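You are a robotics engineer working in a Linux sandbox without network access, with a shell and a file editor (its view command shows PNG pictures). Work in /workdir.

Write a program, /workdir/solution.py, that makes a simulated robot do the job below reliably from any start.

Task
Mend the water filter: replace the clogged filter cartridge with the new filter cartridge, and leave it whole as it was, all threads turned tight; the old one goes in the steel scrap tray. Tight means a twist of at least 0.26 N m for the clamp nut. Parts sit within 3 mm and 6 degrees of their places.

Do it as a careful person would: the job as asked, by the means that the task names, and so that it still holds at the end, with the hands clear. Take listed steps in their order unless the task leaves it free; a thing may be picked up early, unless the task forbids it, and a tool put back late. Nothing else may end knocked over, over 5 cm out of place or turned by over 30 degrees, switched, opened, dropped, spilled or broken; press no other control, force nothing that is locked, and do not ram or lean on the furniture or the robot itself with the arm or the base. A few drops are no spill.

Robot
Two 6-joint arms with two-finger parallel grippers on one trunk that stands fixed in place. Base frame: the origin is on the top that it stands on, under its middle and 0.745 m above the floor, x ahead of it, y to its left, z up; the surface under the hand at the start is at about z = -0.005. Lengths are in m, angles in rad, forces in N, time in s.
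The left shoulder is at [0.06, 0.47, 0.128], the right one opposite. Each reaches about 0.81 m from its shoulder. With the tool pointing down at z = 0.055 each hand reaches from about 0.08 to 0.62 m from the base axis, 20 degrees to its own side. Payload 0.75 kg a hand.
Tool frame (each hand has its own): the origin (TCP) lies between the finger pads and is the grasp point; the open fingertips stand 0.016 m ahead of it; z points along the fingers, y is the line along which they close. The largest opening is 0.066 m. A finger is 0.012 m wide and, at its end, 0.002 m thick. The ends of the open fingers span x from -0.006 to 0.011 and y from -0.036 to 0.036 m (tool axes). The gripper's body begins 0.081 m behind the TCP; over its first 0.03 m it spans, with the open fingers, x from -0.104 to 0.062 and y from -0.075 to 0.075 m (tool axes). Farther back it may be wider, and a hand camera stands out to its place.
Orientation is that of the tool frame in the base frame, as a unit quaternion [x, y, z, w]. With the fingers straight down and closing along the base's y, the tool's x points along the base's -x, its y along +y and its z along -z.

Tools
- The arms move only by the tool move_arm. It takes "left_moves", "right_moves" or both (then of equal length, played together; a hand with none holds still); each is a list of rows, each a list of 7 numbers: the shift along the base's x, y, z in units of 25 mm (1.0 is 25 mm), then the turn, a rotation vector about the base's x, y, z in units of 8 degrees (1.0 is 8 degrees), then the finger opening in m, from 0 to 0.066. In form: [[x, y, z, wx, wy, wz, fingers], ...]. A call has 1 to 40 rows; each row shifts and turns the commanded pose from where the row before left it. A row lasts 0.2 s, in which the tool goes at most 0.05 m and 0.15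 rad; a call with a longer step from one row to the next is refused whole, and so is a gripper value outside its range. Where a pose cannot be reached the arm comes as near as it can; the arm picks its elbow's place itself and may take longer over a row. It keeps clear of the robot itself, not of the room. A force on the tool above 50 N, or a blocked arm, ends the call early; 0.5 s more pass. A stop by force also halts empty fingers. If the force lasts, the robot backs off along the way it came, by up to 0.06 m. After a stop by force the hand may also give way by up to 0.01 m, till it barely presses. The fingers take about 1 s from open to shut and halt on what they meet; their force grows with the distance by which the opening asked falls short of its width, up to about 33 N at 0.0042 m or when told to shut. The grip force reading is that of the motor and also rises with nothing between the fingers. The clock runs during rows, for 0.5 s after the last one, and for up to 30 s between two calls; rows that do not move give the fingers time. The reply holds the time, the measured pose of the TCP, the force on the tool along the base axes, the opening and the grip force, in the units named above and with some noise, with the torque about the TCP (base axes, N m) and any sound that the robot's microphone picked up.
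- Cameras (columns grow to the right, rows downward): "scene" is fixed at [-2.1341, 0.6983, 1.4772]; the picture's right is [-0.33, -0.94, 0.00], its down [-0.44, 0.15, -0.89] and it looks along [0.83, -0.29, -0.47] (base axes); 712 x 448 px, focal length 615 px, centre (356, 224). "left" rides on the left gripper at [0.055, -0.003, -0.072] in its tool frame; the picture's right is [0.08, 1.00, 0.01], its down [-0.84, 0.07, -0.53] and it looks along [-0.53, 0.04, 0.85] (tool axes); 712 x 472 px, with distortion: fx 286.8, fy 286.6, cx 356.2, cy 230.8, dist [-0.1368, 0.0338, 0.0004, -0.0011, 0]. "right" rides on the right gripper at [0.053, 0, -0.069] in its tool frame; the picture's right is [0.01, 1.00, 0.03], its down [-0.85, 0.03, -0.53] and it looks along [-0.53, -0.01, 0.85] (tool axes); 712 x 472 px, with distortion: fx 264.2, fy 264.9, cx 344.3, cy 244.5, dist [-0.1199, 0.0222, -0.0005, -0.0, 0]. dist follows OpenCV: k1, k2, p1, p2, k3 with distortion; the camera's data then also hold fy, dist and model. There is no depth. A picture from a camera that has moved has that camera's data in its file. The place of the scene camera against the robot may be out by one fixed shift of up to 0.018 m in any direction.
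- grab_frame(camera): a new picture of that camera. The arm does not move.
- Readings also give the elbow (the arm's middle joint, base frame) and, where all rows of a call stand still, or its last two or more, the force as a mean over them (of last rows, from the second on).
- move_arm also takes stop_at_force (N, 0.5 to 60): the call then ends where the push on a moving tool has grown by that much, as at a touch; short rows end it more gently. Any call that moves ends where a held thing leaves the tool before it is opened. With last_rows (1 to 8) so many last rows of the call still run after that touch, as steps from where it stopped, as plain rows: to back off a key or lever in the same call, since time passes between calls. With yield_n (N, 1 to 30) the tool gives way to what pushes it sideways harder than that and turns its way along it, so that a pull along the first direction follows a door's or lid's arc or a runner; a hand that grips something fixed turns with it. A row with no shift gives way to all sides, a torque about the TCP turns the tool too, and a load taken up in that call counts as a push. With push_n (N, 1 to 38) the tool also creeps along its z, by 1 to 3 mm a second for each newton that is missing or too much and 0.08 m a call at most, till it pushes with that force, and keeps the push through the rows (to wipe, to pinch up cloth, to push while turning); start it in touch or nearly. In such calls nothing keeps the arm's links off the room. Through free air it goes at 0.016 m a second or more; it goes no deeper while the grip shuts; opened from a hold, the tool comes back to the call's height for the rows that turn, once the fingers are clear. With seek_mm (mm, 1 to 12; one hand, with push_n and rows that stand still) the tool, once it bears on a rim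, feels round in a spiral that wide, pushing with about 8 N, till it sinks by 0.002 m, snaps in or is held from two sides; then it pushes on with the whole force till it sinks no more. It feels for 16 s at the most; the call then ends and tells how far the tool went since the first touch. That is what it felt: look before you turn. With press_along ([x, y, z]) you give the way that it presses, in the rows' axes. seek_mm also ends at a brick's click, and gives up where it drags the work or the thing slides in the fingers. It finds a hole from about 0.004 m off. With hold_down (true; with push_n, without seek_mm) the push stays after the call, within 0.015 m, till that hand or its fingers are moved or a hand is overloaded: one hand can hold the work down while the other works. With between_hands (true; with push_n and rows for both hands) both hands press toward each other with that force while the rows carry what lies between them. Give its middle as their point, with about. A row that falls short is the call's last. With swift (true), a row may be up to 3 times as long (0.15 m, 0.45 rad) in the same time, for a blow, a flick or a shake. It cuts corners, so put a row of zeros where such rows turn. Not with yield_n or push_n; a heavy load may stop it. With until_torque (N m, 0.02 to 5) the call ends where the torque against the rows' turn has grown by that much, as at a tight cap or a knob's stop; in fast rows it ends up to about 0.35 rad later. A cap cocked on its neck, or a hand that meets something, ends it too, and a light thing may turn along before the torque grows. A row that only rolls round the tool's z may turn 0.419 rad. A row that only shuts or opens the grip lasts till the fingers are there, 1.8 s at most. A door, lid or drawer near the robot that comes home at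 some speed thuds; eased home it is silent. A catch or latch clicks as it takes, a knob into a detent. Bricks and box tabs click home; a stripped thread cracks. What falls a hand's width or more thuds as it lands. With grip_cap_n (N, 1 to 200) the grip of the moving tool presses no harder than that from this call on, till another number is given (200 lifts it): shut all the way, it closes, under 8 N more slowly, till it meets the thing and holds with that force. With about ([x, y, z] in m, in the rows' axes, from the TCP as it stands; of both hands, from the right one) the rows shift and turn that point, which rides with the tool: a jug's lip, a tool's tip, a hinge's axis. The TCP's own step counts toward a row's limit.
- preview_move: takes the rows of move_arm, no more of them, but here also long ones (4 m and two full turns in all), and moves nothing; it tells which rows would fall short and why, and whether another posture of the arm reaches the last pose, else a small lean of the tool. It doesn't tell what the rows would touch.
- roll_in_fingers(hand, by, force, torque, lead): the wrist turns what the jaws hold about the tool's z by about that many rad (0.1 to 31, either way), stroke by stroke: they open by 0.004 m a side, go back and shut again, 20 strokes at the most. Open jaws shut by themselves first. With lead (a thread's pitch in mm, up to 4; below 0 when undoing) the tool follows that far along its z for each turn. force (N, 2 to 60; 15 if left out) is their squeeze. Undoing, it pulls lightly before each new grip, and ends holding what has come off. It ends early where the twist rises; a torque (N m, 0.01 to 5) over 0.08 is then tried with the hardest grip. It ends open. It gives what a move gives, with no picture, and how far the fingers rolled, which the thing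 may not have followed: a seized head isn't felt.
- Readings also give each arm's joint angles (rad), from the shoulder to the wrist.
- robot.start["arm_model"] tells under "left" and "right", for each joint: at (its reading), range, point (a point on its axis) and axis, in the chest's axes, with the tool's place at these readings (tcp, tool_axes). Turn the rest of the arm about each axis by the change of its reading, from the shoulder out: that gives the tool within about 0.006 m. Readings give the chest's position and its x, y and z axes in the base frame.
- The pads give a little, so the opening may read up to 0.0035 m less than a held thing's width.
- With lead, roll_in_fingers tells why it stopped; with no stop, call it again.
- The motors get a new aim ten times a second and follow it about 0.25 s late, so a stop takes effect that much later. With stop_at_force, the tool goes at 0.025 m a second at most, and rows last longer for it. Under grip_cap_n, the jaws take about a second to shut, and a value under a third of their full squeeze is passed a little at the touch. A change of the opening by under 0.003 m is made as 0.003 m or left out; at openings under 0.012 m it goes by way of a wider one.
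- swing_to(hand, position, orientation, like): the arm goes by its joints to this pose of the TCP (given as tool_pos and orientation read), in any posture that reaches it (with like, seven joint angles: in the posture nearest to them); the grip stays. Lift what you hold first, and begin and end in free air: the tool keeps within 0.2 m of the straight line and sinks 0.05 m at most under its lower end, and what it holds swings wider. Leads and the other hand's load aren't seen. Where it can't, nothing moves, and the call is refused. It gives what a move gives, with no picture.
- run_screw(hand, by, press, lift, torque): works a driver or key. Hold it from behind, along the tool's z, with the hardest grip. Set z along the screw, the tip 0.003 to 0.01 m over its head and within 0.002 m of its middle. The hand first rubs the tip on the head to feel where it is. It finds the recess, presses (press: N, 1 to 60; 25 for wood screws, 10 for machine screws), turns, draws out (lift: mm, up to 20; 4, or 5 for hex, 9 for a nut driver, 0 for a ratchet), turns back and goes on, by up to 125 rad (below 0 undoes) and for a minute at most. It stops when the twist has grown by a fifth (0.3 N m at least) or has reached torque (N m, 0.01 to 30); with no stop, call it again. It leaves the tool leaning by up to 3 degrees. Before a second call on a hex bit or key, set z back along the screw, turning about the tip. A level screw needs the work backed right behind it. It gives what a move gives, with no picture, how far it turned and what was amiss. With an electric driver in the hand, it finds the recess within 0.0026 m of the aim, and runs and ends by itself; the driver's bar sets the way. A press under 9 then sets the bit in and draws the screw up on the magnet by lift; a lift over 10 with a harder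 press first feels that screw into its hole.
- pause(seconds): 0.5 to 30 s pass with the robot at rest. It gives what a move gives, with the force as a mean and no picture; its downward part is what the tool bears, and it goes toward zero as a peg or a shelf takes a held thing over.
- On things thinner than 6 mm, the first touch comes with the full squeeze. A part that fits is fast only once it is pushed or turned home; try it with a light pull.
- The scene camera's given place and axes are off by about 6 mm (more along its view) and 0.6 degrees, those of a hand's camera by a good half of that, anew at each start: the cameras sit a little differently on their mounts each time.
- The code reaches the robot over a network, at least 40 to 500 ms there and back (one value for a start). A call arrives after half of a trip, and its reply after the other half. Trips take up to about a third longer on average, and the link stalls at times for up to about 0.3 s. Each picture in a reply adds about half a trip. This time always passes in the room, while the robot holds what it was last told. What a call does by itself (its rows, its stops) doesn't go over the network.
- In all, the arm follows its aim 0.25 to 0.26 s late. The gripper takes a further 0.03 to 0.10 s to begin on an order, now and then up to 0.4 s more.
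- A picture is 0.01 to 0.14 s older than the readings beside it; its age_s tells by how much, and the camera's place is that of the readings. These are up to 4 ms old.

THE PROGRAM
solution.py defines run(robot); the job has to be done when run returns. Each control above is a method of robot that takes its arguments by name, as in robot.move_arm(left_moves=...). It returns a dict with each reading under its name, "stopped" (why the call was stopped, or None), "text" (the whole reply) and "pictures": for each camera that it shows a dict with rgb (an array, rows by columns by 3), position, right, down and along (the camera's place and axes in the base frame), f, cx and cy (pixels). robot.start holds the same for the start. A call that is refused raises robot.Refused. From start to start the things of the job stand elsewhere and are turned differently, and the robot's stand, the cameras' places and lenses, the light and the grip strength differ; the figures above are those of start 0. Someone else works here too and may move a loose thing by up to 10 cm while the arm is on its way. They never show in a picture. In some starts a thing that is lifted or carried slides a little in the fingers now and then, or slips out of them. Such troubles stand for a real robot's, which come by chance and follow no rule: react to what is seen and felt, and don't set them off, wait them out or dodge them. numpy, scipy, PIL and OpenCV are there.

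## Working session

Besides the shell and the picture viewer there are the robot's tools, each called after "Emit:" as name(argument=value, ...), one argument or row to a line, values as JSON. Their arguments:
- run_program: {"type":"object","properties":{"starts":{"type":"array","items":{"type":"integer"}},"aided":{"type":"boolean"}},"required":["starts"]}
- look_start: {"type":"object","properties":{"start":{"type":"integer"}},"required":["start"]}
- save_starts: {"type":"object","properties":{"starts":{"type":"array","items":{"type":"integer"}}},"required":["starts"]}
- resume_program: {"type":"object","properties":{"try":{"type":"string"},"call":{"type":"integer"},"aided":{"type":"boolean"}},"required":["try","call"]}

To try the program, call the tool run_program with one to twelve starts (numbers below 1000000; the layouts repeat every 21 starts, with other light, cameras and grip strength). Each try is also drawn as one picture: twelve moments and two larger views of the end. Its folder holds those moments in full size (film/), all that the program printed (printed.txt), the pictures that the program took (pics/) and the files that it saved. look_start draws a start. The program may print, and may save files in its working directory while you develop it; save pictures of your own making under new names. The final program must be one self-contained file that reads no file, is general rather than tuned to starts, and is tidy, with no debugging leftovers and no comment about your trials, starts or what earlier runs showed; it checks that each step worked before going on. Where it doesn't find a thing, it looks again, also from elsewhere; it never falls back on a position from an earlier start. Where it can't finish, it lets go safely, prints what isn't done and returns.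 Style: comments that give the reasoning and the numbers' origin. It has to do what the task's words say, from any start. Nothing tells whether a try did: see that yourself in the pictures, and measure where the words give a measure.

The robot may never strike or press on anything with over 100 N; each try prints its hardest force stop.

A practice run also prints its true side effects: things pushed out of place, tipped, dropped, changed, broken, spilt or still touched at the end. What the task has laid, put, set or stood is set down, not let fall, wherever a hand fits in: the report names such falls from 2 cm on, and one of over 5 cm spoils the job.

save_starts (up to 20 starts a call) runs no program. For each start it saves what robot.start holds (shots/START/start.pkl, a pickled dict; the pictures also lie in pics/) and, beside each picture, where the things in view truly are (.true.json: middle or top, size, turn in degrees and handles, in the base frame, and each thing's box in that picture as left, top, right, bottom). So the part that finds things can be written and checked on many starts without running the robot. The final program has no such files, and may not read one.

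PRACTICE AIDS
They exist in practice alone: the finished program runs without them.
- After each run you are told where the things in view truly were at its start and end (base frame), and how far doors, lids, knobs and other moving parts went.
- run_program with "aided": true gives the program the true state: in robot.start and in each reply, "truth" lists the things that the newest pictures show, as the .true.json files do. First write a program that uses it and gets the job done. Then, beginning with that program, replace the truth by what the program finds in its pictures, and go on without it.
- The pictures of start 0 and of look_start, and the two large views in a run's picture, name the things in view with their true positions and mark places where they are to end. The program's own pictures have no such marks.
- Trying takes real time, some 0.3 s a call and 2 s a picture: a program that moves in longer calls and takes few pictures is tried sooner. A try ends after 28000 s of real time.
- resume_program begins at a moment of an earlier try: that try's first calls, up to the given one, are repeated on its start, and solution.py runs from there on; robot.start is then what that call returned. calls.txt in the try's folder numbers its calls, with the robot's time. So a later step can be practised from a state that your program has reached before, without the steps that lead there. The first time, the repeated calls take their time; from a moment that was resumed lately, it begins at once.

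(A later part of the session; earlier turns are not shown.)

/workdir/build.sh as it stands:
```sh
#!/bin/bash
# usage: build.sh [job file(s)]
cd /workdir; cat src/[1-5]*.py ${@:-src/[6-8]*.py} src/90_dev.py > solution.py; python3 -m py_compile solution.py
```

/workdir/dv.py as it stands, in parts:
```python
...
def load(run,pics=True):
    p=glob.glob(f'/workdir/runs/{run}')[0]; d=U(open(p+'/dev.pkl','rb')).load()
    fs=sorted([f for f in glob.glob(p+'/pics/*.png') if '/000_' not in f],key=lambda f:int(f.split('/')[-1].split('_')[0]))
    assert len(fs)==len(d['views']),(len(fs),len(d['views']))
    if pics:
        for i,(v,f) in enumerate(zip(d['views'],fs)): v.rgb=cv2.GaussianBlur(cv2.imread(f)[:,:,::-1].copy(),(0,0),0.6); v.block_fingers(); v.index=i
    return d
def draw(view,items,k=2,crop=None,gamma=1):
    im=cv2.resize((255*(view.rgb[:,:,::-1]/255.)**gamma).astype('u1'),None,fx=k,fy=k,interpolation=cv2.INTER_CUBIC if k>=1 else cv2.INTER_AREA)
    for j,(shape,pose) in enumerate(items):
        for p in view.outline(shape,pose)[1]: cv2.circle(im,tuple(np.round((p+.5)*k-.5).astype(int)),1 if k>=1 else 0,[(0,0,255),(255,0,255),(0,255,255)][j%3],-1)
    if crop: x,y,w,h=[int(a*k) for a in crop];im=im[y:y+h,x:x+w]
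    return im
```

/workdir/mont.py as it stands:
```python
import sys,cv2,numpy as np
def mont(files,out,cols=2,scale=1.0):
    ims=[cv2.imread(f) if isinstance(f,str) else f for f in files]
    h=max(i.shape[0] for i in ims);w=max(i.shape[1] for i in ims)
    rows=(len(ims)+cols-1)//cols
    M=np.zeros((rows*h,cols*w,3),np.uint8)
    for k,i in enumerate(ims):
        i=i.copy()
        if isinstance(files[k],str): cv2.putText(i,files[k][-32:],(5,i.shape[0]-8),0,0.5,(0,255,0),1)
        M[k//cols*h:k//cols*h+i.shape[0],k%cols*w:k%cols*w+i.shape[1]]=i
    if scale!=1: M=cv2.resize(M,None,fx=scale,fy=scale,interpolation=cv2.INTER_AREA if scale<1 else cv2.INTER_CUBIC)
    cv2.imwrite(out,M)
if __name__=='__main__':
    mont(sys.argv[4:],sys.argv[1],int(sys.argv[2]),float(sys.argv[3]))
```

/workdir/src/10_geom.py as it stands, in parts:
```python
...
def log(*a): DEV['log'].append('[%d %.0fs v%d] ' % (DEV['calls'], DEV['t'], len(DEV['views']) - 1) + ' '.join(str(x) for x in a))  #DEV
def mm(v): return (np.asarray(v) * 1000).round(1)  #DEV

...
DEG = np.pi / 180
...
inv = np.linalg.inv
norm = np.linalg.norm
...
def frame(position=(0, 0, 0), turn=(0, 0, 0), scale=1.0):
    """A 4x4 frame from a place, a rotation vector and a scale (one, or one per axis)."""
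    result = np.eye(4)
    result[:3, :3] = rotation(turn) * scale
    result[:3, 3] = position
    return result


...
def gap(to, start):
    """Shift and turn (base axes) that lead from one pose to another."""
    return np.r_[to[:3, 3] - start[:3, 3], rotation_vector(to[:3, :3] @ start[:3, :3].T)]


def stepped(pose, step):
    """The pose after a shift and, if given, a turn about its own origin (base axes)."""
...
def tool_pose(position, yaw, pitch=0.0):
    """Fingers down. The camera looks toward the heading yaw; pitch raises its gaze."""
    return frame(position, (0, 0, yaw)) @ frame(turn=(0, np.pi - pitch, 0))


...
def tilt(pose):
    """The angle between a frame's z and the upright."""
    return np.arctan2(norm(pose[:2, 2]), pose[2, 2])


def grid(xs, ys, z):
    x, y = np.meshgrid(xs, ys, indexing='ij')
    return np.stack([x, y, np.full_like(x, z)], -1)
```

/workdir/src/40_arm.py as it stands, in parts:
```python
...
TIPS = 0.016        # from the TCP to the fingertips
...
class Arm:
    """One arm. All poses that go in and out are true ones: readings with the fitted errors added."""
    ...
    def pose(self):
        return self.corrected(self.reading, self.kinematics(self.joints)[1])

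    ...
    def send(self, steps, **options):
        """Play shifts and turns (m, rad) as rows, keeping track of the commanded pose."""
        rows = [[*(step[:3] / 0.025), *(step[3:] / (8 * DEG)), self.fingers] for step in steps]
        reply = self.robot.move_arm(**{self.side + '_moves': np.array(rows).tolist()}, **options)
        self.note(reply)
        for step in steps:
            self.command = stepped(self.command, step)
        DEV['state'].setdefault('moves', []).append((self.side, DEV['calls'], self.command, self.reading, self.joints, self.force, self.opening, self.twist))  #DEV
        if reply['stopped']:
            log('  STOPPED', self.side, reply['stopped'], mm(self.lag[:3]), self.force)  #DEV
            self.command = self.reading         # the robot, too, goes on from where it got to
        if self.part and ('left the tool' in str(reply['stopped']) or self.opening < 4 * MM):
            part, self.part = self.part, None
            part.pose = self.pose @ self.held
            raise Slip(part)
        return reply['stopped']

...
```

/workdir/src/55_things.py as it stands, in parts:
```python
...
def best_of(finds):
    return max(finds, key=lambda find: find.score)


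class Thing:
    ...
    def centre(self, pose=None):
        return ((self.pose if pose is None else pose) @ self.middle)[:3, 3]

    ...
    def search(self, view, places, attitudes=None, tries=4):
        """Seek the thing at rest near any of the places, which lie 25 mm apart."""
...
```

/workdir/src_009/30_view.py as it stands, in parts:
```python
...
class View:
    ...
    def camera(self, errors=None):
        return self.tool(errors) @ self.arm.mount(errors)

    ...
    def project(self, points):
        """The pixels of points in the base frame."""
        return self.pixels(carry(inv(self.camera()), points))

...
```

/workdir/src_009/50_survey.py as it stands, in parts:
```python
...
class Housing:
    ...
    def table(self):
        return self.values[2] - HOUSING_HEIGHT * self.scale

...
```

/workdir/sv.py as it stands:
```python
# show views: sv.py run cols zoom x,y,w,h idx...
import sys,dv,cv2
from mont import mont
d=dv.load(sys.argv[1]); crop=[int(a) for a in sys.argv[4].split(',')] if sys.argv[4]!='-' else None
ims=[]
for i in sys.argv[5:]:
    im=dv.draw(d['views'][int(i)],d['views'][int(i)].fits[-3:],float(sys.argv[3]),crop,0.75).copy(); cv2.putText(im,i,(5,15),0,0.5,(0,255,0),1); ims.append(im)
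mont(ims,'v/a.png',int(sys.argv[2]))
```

```bash
cd /workdir && grep -A14 "MISHAP the filter bowl slipped" runs/010_start8/log.txt | cut -c1-170; python sv.py 010_start8 3 0.75 - 47 48 49 50 51 52; cp v/a.png v/b.png; python sv.py 010_start3 3 0.75 - 48 49 50 51 52 53; python -c "
import cv2,numpy as np
cv2.imwrite('v/a.png',np.vstack([cv2.imread('v/b.png')[:354],cv2.imread('v/a.png')]))"
```

```text
[242 453s v46] MISHAP the filter bowl slipped out of the fingers
[244 456s v46]     leads []
[244 456s v46]   travel left [150.  193.5 300. ] 0 cost 0.00 height 0.300
[246 458s v47]   travel left [150.  249.3 300. ] -71 cost 0.00 height 0.301
[248 468s v48]   travel left [203.2 230.5 300. ] -140 cost 0.00 height 0.302
[250 479s v49]     leads [(1.08, [87.9, -206.1, 45.2], 133), (0.9, [320.0, -66.3, 30.3], 91)]
[250 479s v49]   travel left [220. 290. 350.] 0 cost 0.00 height 0.350
[251 493s v49]   travel right [ 150.  -220.6  300. ] 14 cost 0.00 height 0.352
[253 496s v50]   travel right [ 150.  -265.8  300. ] 87 cost 0.00 height 0.303
[255 508s v51]   travel right [ 150.  -232.4  300. ] 154 cost 0.00 height 0.305
[257 523s v52]     leads [(1.08, [87.9, -206.1, 45.2], 133), (1.0, [360.7, -32.8, 42.2], 134)]
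[257 523s v52]   travel right [273.7 -71.8 300. ] -12 cost 0.00 height 0.305
[259 535s v53]   travel right [316.2 -97.7 300. ] 55 cost 0.00 height 0.304
[261 542s v54]   travel right [ 355.5 -128.1  300. ] 122 cost 0.00 height 0.305
[263 551s v55]     leads [(1.2, [158.3, 15.6, 72.5], 85), (1.17, [87.9, -206.1, 45.2], 133)]
```

View /workdir/v/a.png

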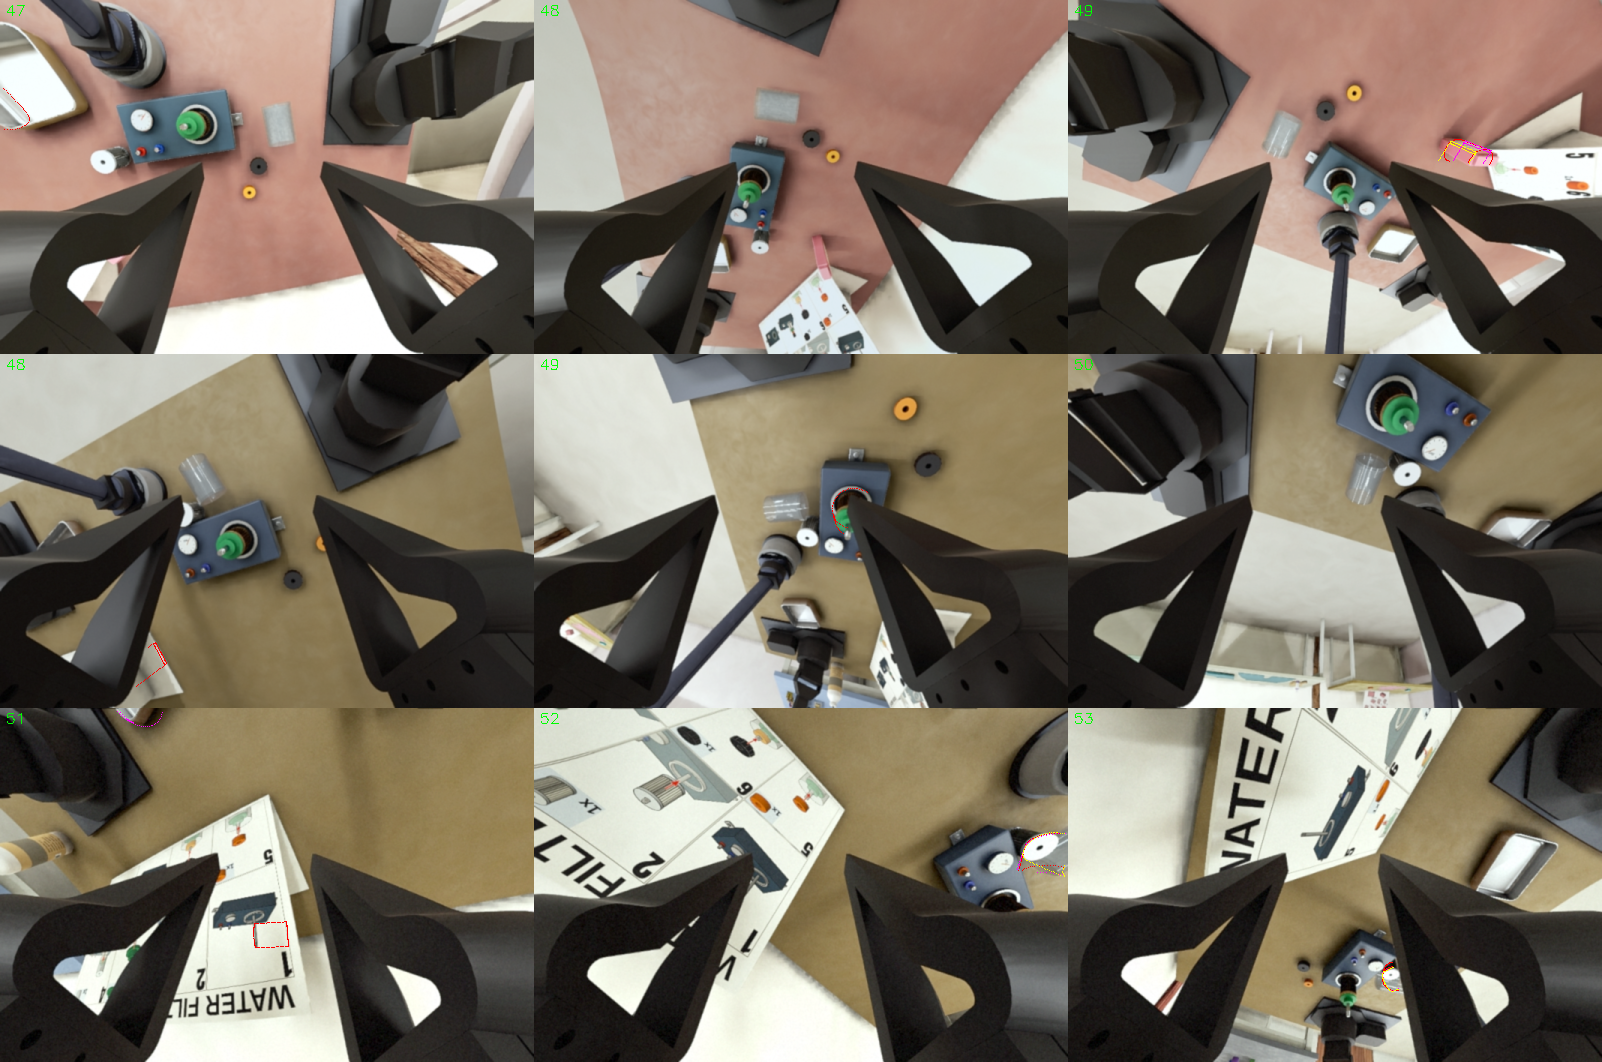

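```bash
cd /workdir && cat > t8.py <<'E'
import sys,dv
from dv import *
r=sys.argv[1]; name=sys.argv[2]; idx=[int(a) for a in sys.argv[3:]]
d=load(r); j=d['state']['job']; V=d['views']
thing=getattr(j,name)
ims=[]
for i in idx:
    v=V[i]; t=[t for w in V[i:i+4] for t in w.truth if t['name']==thing.name.replace('clogged ','clogged filter ').replace('new','filter') and 'centre' in t][0]
    c=np.r_[t['centre'][:2],j.table.level]
    S.SEEN=0.2
    steps=np.array([-0.012,0.012])
    fs=thing.search(v,c+grid(steps,steps,0).reshape(-1,3),tries=8)
    print(i,[(round(float(f.score),2),mm(thing.centre(f.pose)-t['centre']).round().tolist(),round(tilt(f.pose)/DEG),round(np.arctan2(f.pose[1,2],f.pose[0,2])/DEG)) for f in fs][:6],t['yaw'])
    f=best_of(fs); p=v.project(np.array(t['centre'])).astype(int)
    ims.append(draw(v,[(thing.shape,inv(v.camera())@f.pose@thing.size)],4,(max(p[0]-55,0),max(p[1]-50,0),110,100)))
mont(ims,'v/a.png',3)
E
python t8.py 010_start8 bowl 47 48 49; cp v/a.png v/b.png; python t8.py 010_start3 bowl 48 49 50;  python -c "
import cv2,numpy as np
cv2.imwrite('v/a.png',np.vstack([cv2.imread('v/b.png'),cv2.imread('v/a.png')]))"
```

```text
47 [(0.58, [3.0, 2.0, -13.0], 90, 5), (0.59, [4.0, 1.0, -13.0], 90, -175), (0.63, [2.0, 2.0, -10.0], 91, 17), (0.53, [1.0, 1.0, -3.0], 89, -163), (0.49, [-10.0, 10.0, -5.0], 93, -71), (0.37, [7.0, 10.0, 17.0], 92, -86)] -79.0
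48 [(0.61, [2.0, 1.0, -14.0], 92, 18), (0.64, [2.0, 1.0, -14.0], 88, -161), (0.56, [16.0, -13.0, 13.0], 91, 107), (0.53, [-5.0, -16.0, 11.0], 90, 92), (0.52, [3.0, 4.0, -17.0], 91, -173), (0.5, [2.0, 4.0, -15.0], 90, 7)] -79.0
49 [(0.46, [-16.0, 10.0, 1.0], 86, -67), (0.41, [-14.0, 19.0, 14.0], 90, -72), (0.62, [-0.0, 2.0, -6.0], 90, -162), (0.53, [3.0, -4.0, 14.0], 136, -173), (0.5, [12.0, 2.0, 4.0], 176, 155), (0.65, [-2.0, -0.0, 5.0], 179, 13)] -79.0
48 [(0.9, [0.0, -5.0, -5.0], 90, -174), (0.74, [1.0, -4.0, -3.0], 91, 5), (0.45, [2.0, -31.0, -0.0], 90, 91), (0.54, [3.0, -31.0, 3.0], 89, -160), (0.47, [13.0, -38.0, -4.0], 93, 111), (0.45, [18.0, -38.0, 0.0], 86, -69)] 97.0
49 [(0.35, [-3.0, -29.0, 15.0], 135, -134), (0.94, [-0.0, -5.0, -4.0], 90, -174), (0.66, [-7.0, -37.0, -1.0], 46, -92), (0.56, [-1.0, -21.0, 20.0], 134, -137), (0.86, [-0.0, -6.0, -5.0], 90, 6), (0.48, [-6.0, -35.0, -11.0], 90, -25)] 97.0
50 [(0.51, [-2.0, -51.0, -15.0], 94, 111), (0.56, [1.0, -35.0, -4.0], 89, 109), (0.63, [-2.0, -38.0, 2.0], 92, 93), (0.89, [-0.0, -3.0, -2.0], 90, -174), (0.59, [8.0, -24.0, 8.0], 177, -109), (0.86, [-0.0, -3.0, -3.0], 90, 6)] 97.0
```

View /workdir/v/a.png

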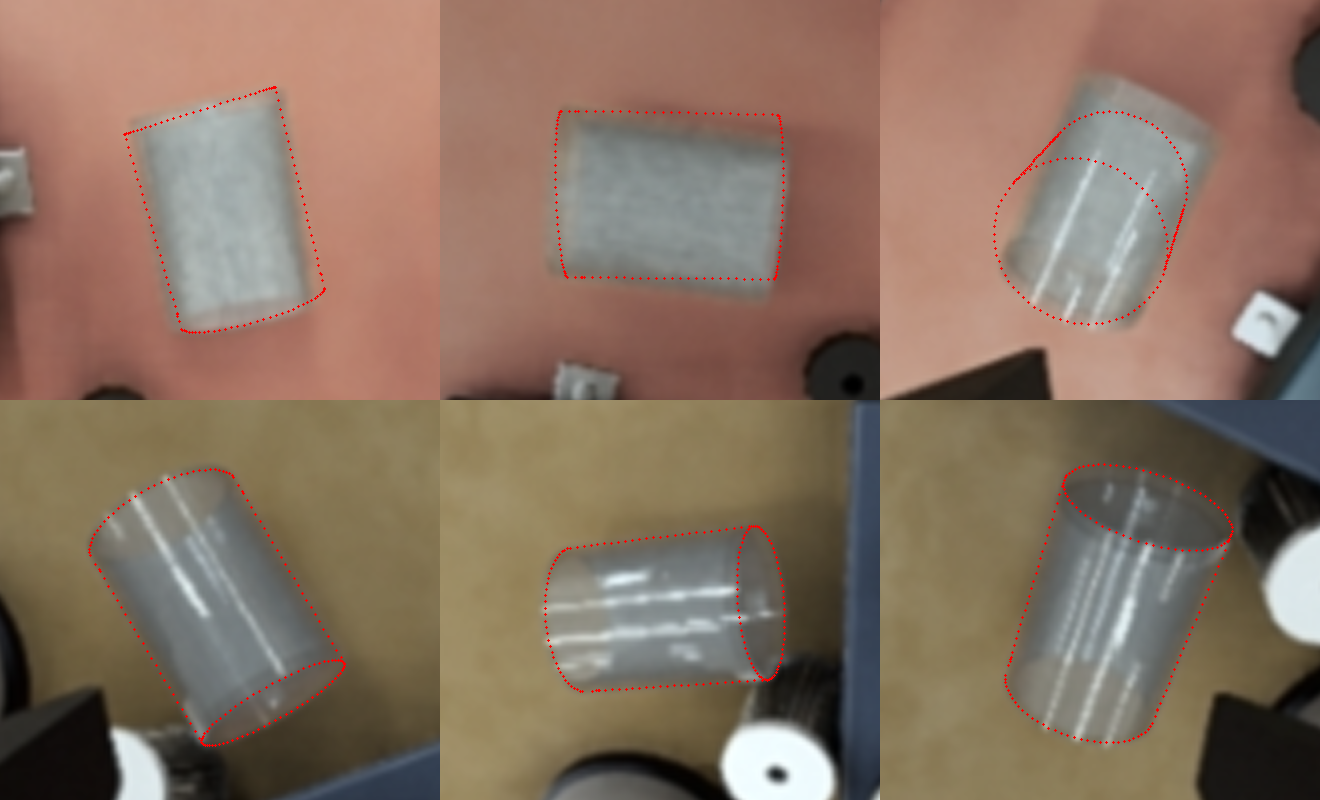

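```bash
cd /workdir && cat > t9.py <<'E'
import re,glob,cv2,numpy as np
from mont import mont
ims=[]
for r in ['009_start0','009_start1','009_start4','009_start5','009_start6','009_start7','009_start10','009_start12','009_start13','009_start8']:
    fs=sorted([f for f in glob.glob(f'runs/{r}/pics/*.png') if '/000_' not in f],key=lambda f:int(f.split('/')[-1].split('_')[0]))
    L=[l for l in open(f'runs/{r}/log.txt') if 'spot filter bowl' in l]
    for l in (L[1:2] if r[-1]!='8' else L[1:5]):
        i=int(re.search(r' v(\d+)\]',l)[1]); print(r,l[:110].strip())
        im=cv2.resize(cv2.imread(fs[i])[100:260,265:425],None,fx=2,fy=2,interpolation=cv2.INTER_CUBIC); cv2.putText(im,r[9:]+' v%d'%i,(5,15),0,0.5,(0,255,0),1); ims.append(im)
mont(ims,'v/a.png',5)
E
python t9.py
```

```text
009_start0 [165 300s v32]   spot filter bowl 0.81 [129.4 220.7  -2.4] moved [-0.6  0.8  0.6] tilt 0.3 [192. 172. 170.]
009_start1 [177 290s v32]   spot filter bowl 0.83 [149.4 221.6  -1. ] moved [-0.3  2.3 -0. ] tilt 0.3 [131. 140. 135.]
009_start4 [176 305s v32]   spot filter bowl 0.86 [250.4 200.6   0.3] moved [-0.7 -0.1  0.6] tilt 0.3 [102.  95.  92.]
009_start5 [168 304s v32]   spot filter bowl 0.82 [230.5 200.3  -3.7] moved [-0.1  0.4  0. ] tilt 0.5 [112. 105.  88.]
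009_start6 [168 342s v32]   spot filter bowl 0.83 [128.  221.9  -8.4] moved [-1.2  2.2  0.2] tilt 0.2 [116. 100.  88.]
009_start7 [169 319s v32]   spot filter bowl 0.64 [150.3 224.   -7.7] moved [ 0.3  3.7 -3.2] tilt 1.1 [109.  93.  86.]
009_start10 [166 284s v32]   spot filter bowl 0.74 [231.7 200.7  -1.2] moved [-0.   1.7 -0.1] tilt 1.0 [72. 72. 70.]
009_start12 [161 300s v32]   spot filter bowl 0.75 [ 51.1 222.9  -9.8] moved [1.1 3.4 0.2] tilt 0.2 [168. 141. 139.]
009_start13 [171 293s v32]   spot filter bowl 0.64 [210.9 220.5  -9.4] moved [0.5 1.2 2.5] tilt 1.1 [121. 119. 102.]
009_start8 [155 273s v31]   spot filter bowl 0.06 [ 49.7 221.6  42.6] moved [-0.6 -0.6 -0.1] tilt 0.7 [172. 124. 105.]
009_start8 [157 276s v32]   spot filter bowl 0.59 [167.  262.4  -5.5] moved [-1.6 -0.1 -4. ] tilt 2.9 [133. 112. 102.]
009_start8 [185 308s v35]   spot filter bowl 0.79 [ 50.9 221.9  -1. ] moved [ 0.7  2.3 -0.8] tilt 0.1 [144. 124. 114.]
009_start8 [362 541s v58]   spot filter bowl 0.77 [ 50.8 222.1  -1. ] moved [-0.1  0.2 -0. ] tilt 0.2 [137. 120. 109.]
```

View /workdir/v/a.png

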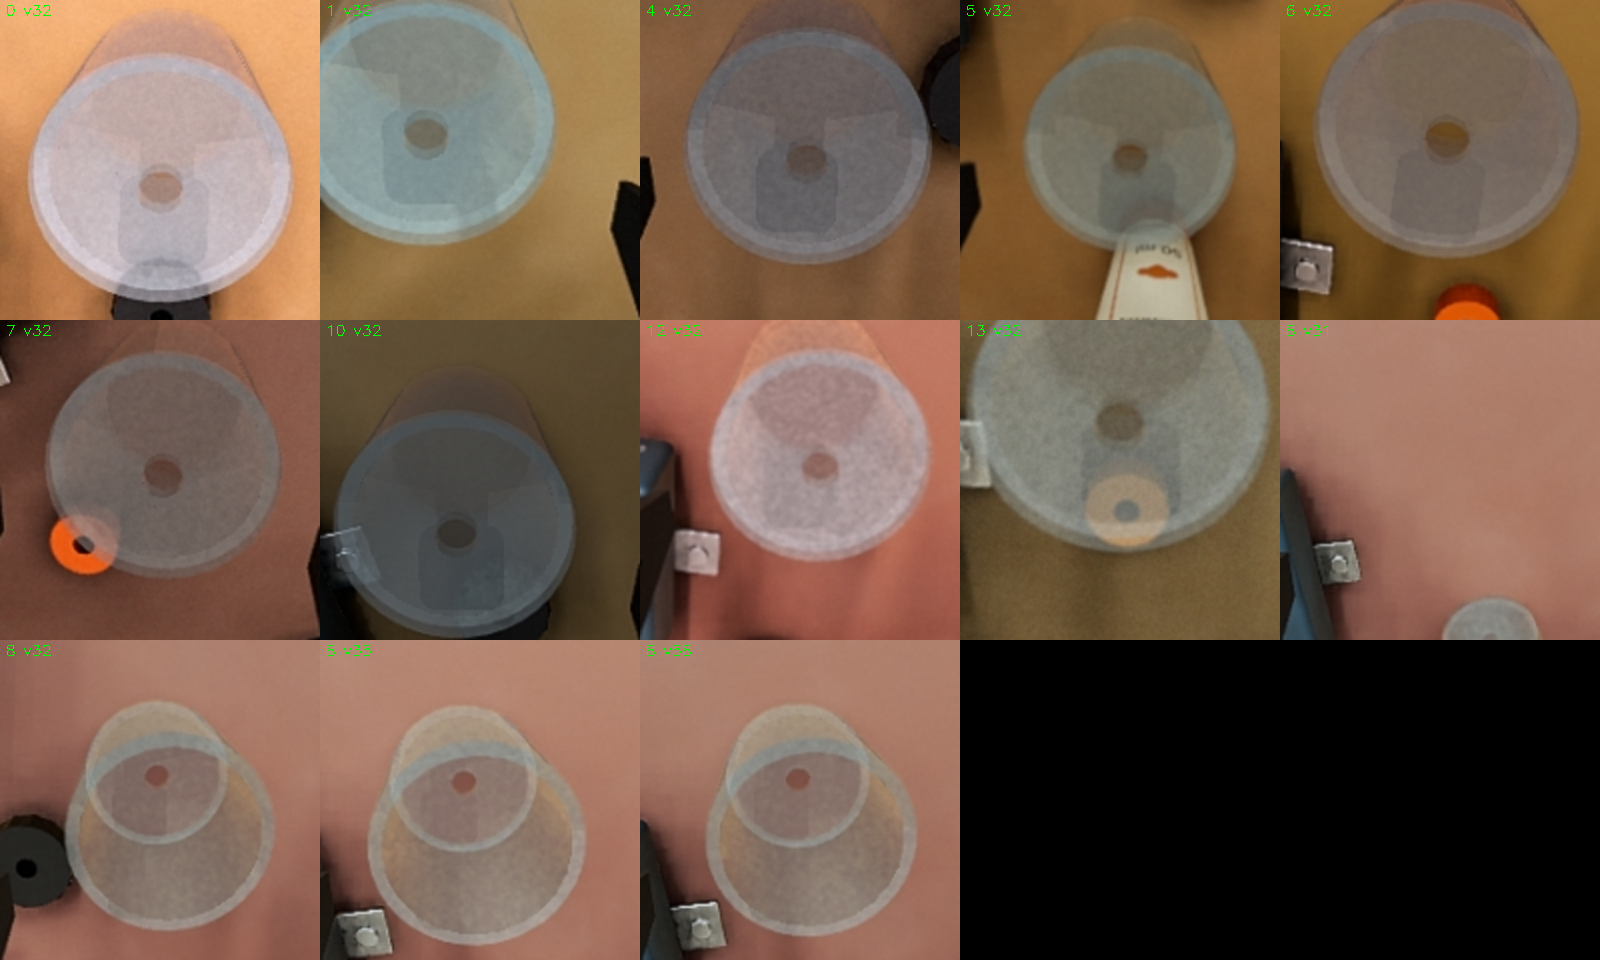

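```bash
cd /workdir && python - <<'E'
import dv,re
from dv import *
for r in ['009_start1','009_start7','009_start8']:
    d=load(r,False); L=open(f'runs/{r}/log.txt').read().split('\n')
    for k,l in enumerate(L):
        if 'left the tool' in l and 'STOPPED' in l:
            call=int(l[1:].split()[0]); M=d['state']['moves']; i=[n for n,m in enumerate(M) if m[1]==call][0]
            print(r,[x[:70] for x in L[k-2:k+1]],'\n  from',mm(M[i-1][3][:3,3]),'at',mm(M[i][3][:3,3]),'goal',mm(M[i][2][:3,3]))
            v=[v for v in d['views'] if v.call>call][0]; w=[v for v in d['views'] if v.call<call][-1]
            a={t['name']:t['centre'] for t in w.truth if 'centre' in t}
            print('  ',[(t['name'],t['centre'],t['tilt']) for t in v.truth if 'centre' in t and t['name'] in a and norm(np.subtract(a[t['name']],t['centre']))>0.01])
E
grep -A12 -m1 "PASS" runs/010_start0/log.txt | cut -c1-150; grep -A6 -m1 "PASS" runs/010_start8/log.txt | cut -c1-150;  grep -A6 -m1 "PASS" runs/010_start3/log.txt | cut -c1-150; grep -A6 -m1 "PASS" runs/010_start7/log.txt | cut -c1-150; python sv.py 010_start0 2 2 200,100,300,250 32 33
```

```text
009_start1 ['[189 305s v34]   travel left [ 72.2 220.   60.4] 0 cost 0.10 height 0.', '[190 310s v34]    > move_arm stopped in row 14 (left hand): the held t', '[190 310s v34]   STOPPED left stopped in row 14 (left hand): the held '] 
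  from [153.3  95.3 181.7] at [ 65.8 220.1  63.4] goal [ 66.6 216.3  62.8]
   [('baffle disc', [0.104, 0.199, 0.007], 180), ('filter bowl', [0.17, 0.266, 0.036], 0)]
009_start7 ['[212 385s v38]   travel left [311.   19.9  82.9] 0 cost 0.03 height 0.', '[213 389s v38]    > move_arm stopped in row 11 (left hand): the held t', '[213 389s v38]   STOPPED left stopped in row 11 (left hand): the held '] 
  from [209.4 102.7 222.3] at [313.   28.7  95.4] goal [314.5  25.4  81.1]
   [('clogged filter cartridge', [0.358, 0.049, 0.019], 90)]
009_start8 ['[150 263s v30]   travel left [ 51.8 220.  101.9] 0 cost 0.10 height 0.', '[151 267s v30]    > move_arm stopped in row 12 (left hand): the held t', '[151 267s v30]   STOPPED left stopped in row 12 (left hand): the held '] 
  from [127.9 112.7 223.8] at [ 53.9 224.5 103.9] goal [ 54.2 222.  100.8]
   []
[140 299s v33]   PASS clamp nut -177 0.73 [-2.3 -1.2 -2.6] [-1.   0.6  1.7] [ 0.932 -0.049  1.833  1.717  0.705 -1.874] [ 0.852 -0.204  1.988  1.798  
[143 303s v33]   trim 3 [0.1 0.8 0.1] [-0.1 -0.1  0.1] lag [0.7 2.9 2.9]
[147 307s v33]   sink 4 [ 0.1 14.1  0.6] [ 0.2  0.2 -0.2] lag [0.5 2.7 3.3] pressed 4.1 [-1.8 -4.1 -2.1]
[151 329s v33] MISHAP the fingers did not get round the clamp nut
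[151 329s v33] ===== park ['clamp nut']
[151 329s v33]   travel left [220. 290. 350.] 0 cost 0.00 height 0.352
[152 330s v33]   travel right [ 220. -290.  350.] 0 cost 0.00 height 0.352
[153 332s v33]   travel right [ 220. -290.  350.] 0 cost 0.00 height 0.354
[154 334s v33]   travel left [220. 290. 350.] 0 cost 0.00 height 0.354
[157 345s v34]   held clamp nut 0.67 [  1.4  -0.  -22.3] change [ 0.  -0.   0.2] tilt [-3.2 -0.1] open -3.5
[160 356s v35]   PASS clamp nut -177 0.71 [-1.3 -0.2 -2.6] [-1.   0.5  0.4] [ 0.929 -0.049  1.834  1.724  0.71  -1.883] [ 0.853 -0.208  1.988  1.785  
[163 360s v35]   trim 3 [-0.3  0.6 -0.2] [-0.1  0.2 -0.1] lag [1.  3.1 2.8]
[163 360s v35]   sink 0 [ 0.2 22.1 -0.9] [-0.1  0.2 -0.1] lag [1.  3.1 2.8] pressed 4.9 [-2.5 -4.8 -0.8]
[129 274s v29]   PASS clamp nut -178 0.74 [ 1.9  1.4 -0.6] [ 0.2  0.1 -0. ] [ 0.913 -0.058  1.841  1.81   0.696 -1.806] [ 0.869 -0.216  2.028  1.787  
[132 277s v29]   trim 3 [-0.6  0.4 -0.3] [0.  0.1 0. ] lag [ 1.6 -2.4  3. ]
[141 286s v29]   sink 9 [0.2 0.  0.7] [-0.  0.  0.] lag [ 1.7 -3.6  4.7] pressed 1.7 [-2.8  4.  -1.2]
[142 288s v29]   grip clamp nut -3.3
[147 309s v30]   held clamp nut 0.83 [ 0.7  0.  -0.8] change [ 0.6  0.  -0.6] tilt [-1.5  0.3] open -3.3
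[147 309s v30]   place clamp nut 0.29 [210.  220.   -1.1] 244
[147 309s v30]   travel right [ 220. -290.  350.] 0 cost 0.00 height 0.351
[175 373s v38]   PASS sealing collar 89 0.87 [0.3 0.2 1. ] [ 0.4 -0.3 -0. ] [1.035 0.133 1.18  0.354 1.182 2.609] [0.944 0.04  1.229 0.496 1.227 0.958
[188 390s v38]   trim 13 [-0.  -0.4  0.7] [0.2 0.  0. ] lag [-3.  -4.1 14.1]
[196 400s v38]   sink 8 [-0.2 -1.3  3.4] [0.1 0.  0. ] lag [-0.9  0.   4.4] pressed -1.9 [-2.1 -3.2 -3.1]
[197 402s v38]   grip sealing collar -3.2
[202 425s v39]   held sealing collar 0.95 [-0.1 -0.1 -2.9] change [-0.2 -0.1  0.5] tilt [-0.4  0.1] open -3.2
[202 425s v39]   place sealing collar 0.36 [290.   40.   -8.4] 50
[202 425s v39]   travel left [220. 290. 350.] 0 cost 0.00 height 0.350
[135 313s v32]   PASS clamp nut -90 0.84 [ 0.6  0.4 -1.1] [-0.  0.  0.] [ 0.99   0.11   1.197  0.459  1.201 -0.52 ] [1.002 0.042 1.194 0.412 1.176 0.9
[138 317s v32]   trim 3 [-0.3  0.7 -0.1] [-0.1 -0.1  0.1] lag [-1.4  2.2 -2.9]
[145 326s v32]   sink 7 [-0.2 -0.9  1. ] [ 0.   0.2 -0. ] lag [-1.2  1.5 -1.8] pressed 0.0 [ 0.8 -0.3  3.6]
[146 328s v32]   grip clamp nut -3.6
[151 350s v33]   held clamp nut 0.71 [ 0.5  0.  -3. ] change [ 0.2  0.  -1.1] tilt [-0.9 -0. ] open -3.6
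[151 350s v33]   place clamp nut 0.32 [330.    0.   -2.7] 17
[151 350s v33]   travel left [220. 290. 350.] 0 cost 0.00 height 0.354
```

View /workdir/v/a.png

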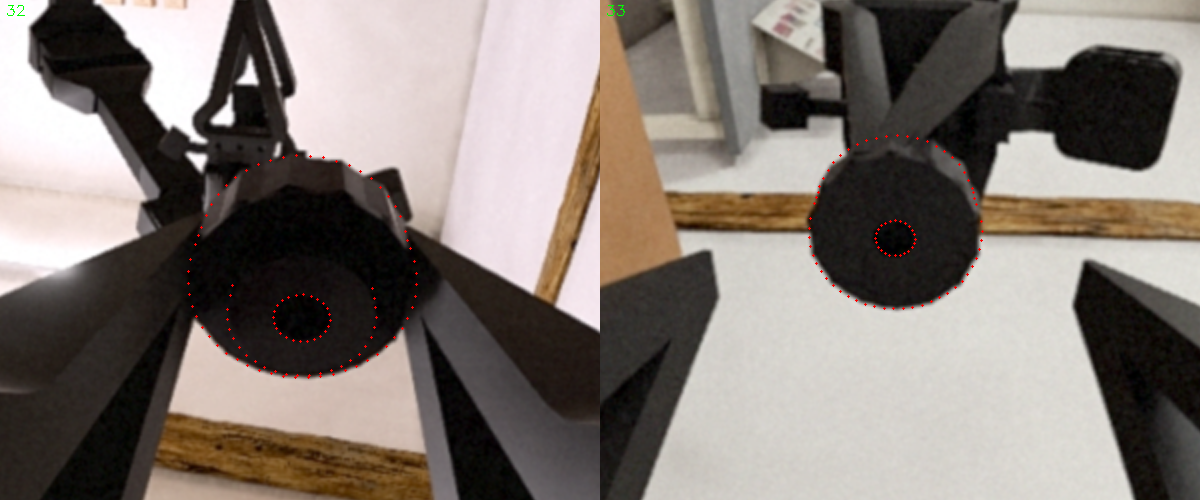

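```bash
cd /workdir && grep -B6 -m1 "SHORT" runs/010_start8/log.txt | cut -c1-150; grep -B5 -m1 "cannot reach" runs/010_start3/log.txt | cut -c1-150; grep -B2 -m1 SHORT runs/010_start1/log.txt | cut -c1-300; sed -n '120,121p' runs/010_start1/calls.txt | cut -c1-300
cat > exp3.py <<'E'
def run(robot):
    arm = Arm(robot, 'left')
    for d in (0.12, 0.14, 0.16, 0.18):
      for b in (-90, -60, -30):
        out = []
        for lean in (0, 15, 30, 45):
          for turn in (0, 90, -90, 150):
            o = b * DEG
            tips = np.r_[arm.shoulder[:2] + d * np.array([np.cos(o), np.sin(o)]), 0.003]
            g = stepped(tool_pose(tips, o + turn * DEG), np.r_[0, 0, 0, -lean * DEG * np.array([np.sin(o), -np.cos(o), 0])]) @ frame((0, 0, -TIPS))
            way = arm.way([arm.reading, g @ frame((0, 0, -0.15)), g], 0.05)
            way = way[::2] + [g]
            steps = [gap(q, p) for p, q in zip(way, way[1:])]
            r = robot.preview_move(left_moves=[[*map(float, s[:3] / 0.025), *map(float, s[3:] / (8 * DEG)), 0.05] for s in steps])
            log(d, b, lean, turn, r['text'][-400:].replace('\n', ' / '))
E
cat > /tmp/x.sh <<'E'
E
sed -i 's/if name != .grab_frame. and extra(r)/if name == "move_arm" and extra(r)/' src/90_dev.py; ./build.sh exp3.py
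```

```text
[282 657s v64]   travel left [163.9 532.4 300. ] 129 cost 0.02 height 0.351
[284 662s v65]   travel left [150.  527.8 300. ] 62 cost 0.19 height 0.325
[286 668s v66]   travel left [150.  590.8 300. ] -11 cost 0.29 height 0.326
[288 672s v67]     leads [(1.2, [158.3, 15.6, 72.5], 85), (1.17, [87.9, -206.1, 45.2], 133)]
[288 672s v67]   travel left [150.  178.2 300. ] -12 cost 0.22 height 0.325
[289 677s v67]    > move_arm None {'left hand out of reach, approached as far as the arm can': 'row 3 (row 3: joint 5 at its end (1 is at the shoulder
[289 677s v67]   SHORT left [  -0.2 -373.6  -31.1] [ 1.2475  1.8685 -1.3294] [1.4 2.  1.6]
[386 1058s v99]    > move_arm None {'right hand out of reach, approached as far as the arm can': 'row 14 (row 14: joint 5 at its end (1 is at the shou
[386 1058s v99]   SHORT right [ 9.6 95.1 -4.4] [-16.2728  21.595  -59.5804] [-1.5 -6.6 -4.7]
[386 1058s v99] MISHAP the right hand fell short of its aim
[388 1060s v99] ===== park ['filter bowl']
[388 1060s v99]   travel right [ 220. -290.  350.] 0 cost 0.00 height 0.350
[388 1060s v99] MISHAP the right hand cannot reach [ 0.14  -0.141  0.35 ]
[119 240s v28]   travel left [123.3 355.3  62.2] 15 cost 78.09 height 0.324
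[120 248s v28]    > move_arm None {'left hand out of reach, approached as far as the arm can': "row 28 (row 28: the arm would meet the robot's body; short by 0.004 m and 0.0 rad)"}
[120 248s v28]   SHORT left [  2.8  -4.2 -39.4] [0.415  0.7772 0.5041] [ 0.1 -0.2  2.8]
120 247.8 s move_arm
121 249.0 s move_arm
```

Emit:
run_program(
  starts=[1],
  aided=true,
)

```text
start 1: the program ran to its end; ended at 12 s after 192 calls; force stops 0; side effects: none; picture: runs/011_start1/film.png
truly, at the start (base frame, m): filter cartridge middle [0.31, 0.006, 0.025], turned -33.0 degrees; baffle disc middle [0.155, 0.098, 0.102], turned -84.0 degrees; filter bowl middle [0.155, 0.098, 0.079], turned -84.0 degrees; clamp nut middle [0.155, 0.098, 0.137], turned -84.0 degrees; clogged filter cartridge middle [0.155, 0.098, 0.069], turned -84.0 degrees; steel scrap tray top [0.175, -0.184, 0.004], turned 138.0 degrees; steel scrap tray middle [0.175, -0.184, 0.015], turned 138.0 degrees; leaflet middle [0.433, -0.393, 0.124], turned -75.0 degrees
truly, at the end (base frame, m): filter cartridge middle [0.31, 0.006, 0.025], turned -33.0 degrees; baffle disc middle [0.155, 0.098, 0.102], turned -84.0 degrees; filter bowl middle [0.155, 0.098, 0.079], turned -84.0 degrees; clamp nut middle [0.155, 0.098, 0.137], turned -84.0 degrees; clogged filter cartridge middle [0.155, 0.098, 0.069], turned -84.0 degrees; steel scrap tray top [0.175, -0.184, 0.004], turned 138.0 degrees; steel scrap tray middle [0.175, -0.184, 0.015], turned 138.0 degrees; leaflet middle [0.433, -0.393, 0.124], turned -75.0 degrees
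```

```bash
cd /workdir && sed -n '1p;5p;100p;150p' runs/011_start1/log.txt | cut -c1-450
```

```text
[0 0s v-1] 0.12 -90 0 0 left hand would fall short: row 7, 8 (row 7: the arm would meet the robot's body; short by 0.029 m and 0.0 rad; no clear posture reaches the last pose from here; it does with the tool turned by [0.524, 0.0, 0.0] rad about the base axes)
[0 0s v-1] 0.12 -90 15 0 every row is in reach
[0 0s v-1] 0.16 -90 0 150 left hand would fall short: row 6 (row 6: the arm would meet the robot's body; short by 0.019 m and 0.0 rad; no clear posture reaches the last pose from here; it does with the tool turned by [0.14, 0.227, 0.0] rad about the base axes)
[0 0s v-1] 0.18 -90 15 90 every row is in reach
```

```bash
cd /workdir && python - <<'E'
import collections
T=collections.OrderedDict()
for l in open('runs/011_start1/log.txt'):
    p=l.split()
    if p[3]=='cpu': continue
    T.setdefault((p[3],p[4]),[]).append('Y' if 'every row' in l else 'b' if 'no clear posture' in l and 'body' in l else 'j' if 'no clear' in l else 'o')
for k,v in T.items(): print(k,' '.join(''.join(v[i:i+4]) for i in range(0,16,4)))
E
```

```text
('0.12', '-90') bbbb Ybbb Ybbb YbbY
('0.12', '-60') bbbb bbbb YbbY YbbY
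('0.12', '-30') bbbb Ybbb Ybbb Ybbb
('0.14', '-90') Ybbb Ybbb YbYY YYYY
('0.14', '-60') Ybbb YbbY YbbY YYYY
('0.14', '-30') Ybbb Ybbb YbbY YbbY
('0.16', '-90') Ybbb YYYY YYYY YYYY
('0.16', '-60') YbbY YYYY YYYY YYYY
('0.16', '-30') Ybbb YoYY YYYY YYYY
('0.18', '-90') YYYY YYYY YYYY YYYY
('0.18', '-60') YYYY YYYY YYYY YYYY
('0.18', '-30') YYYY YYYY YYYY YYYY
```

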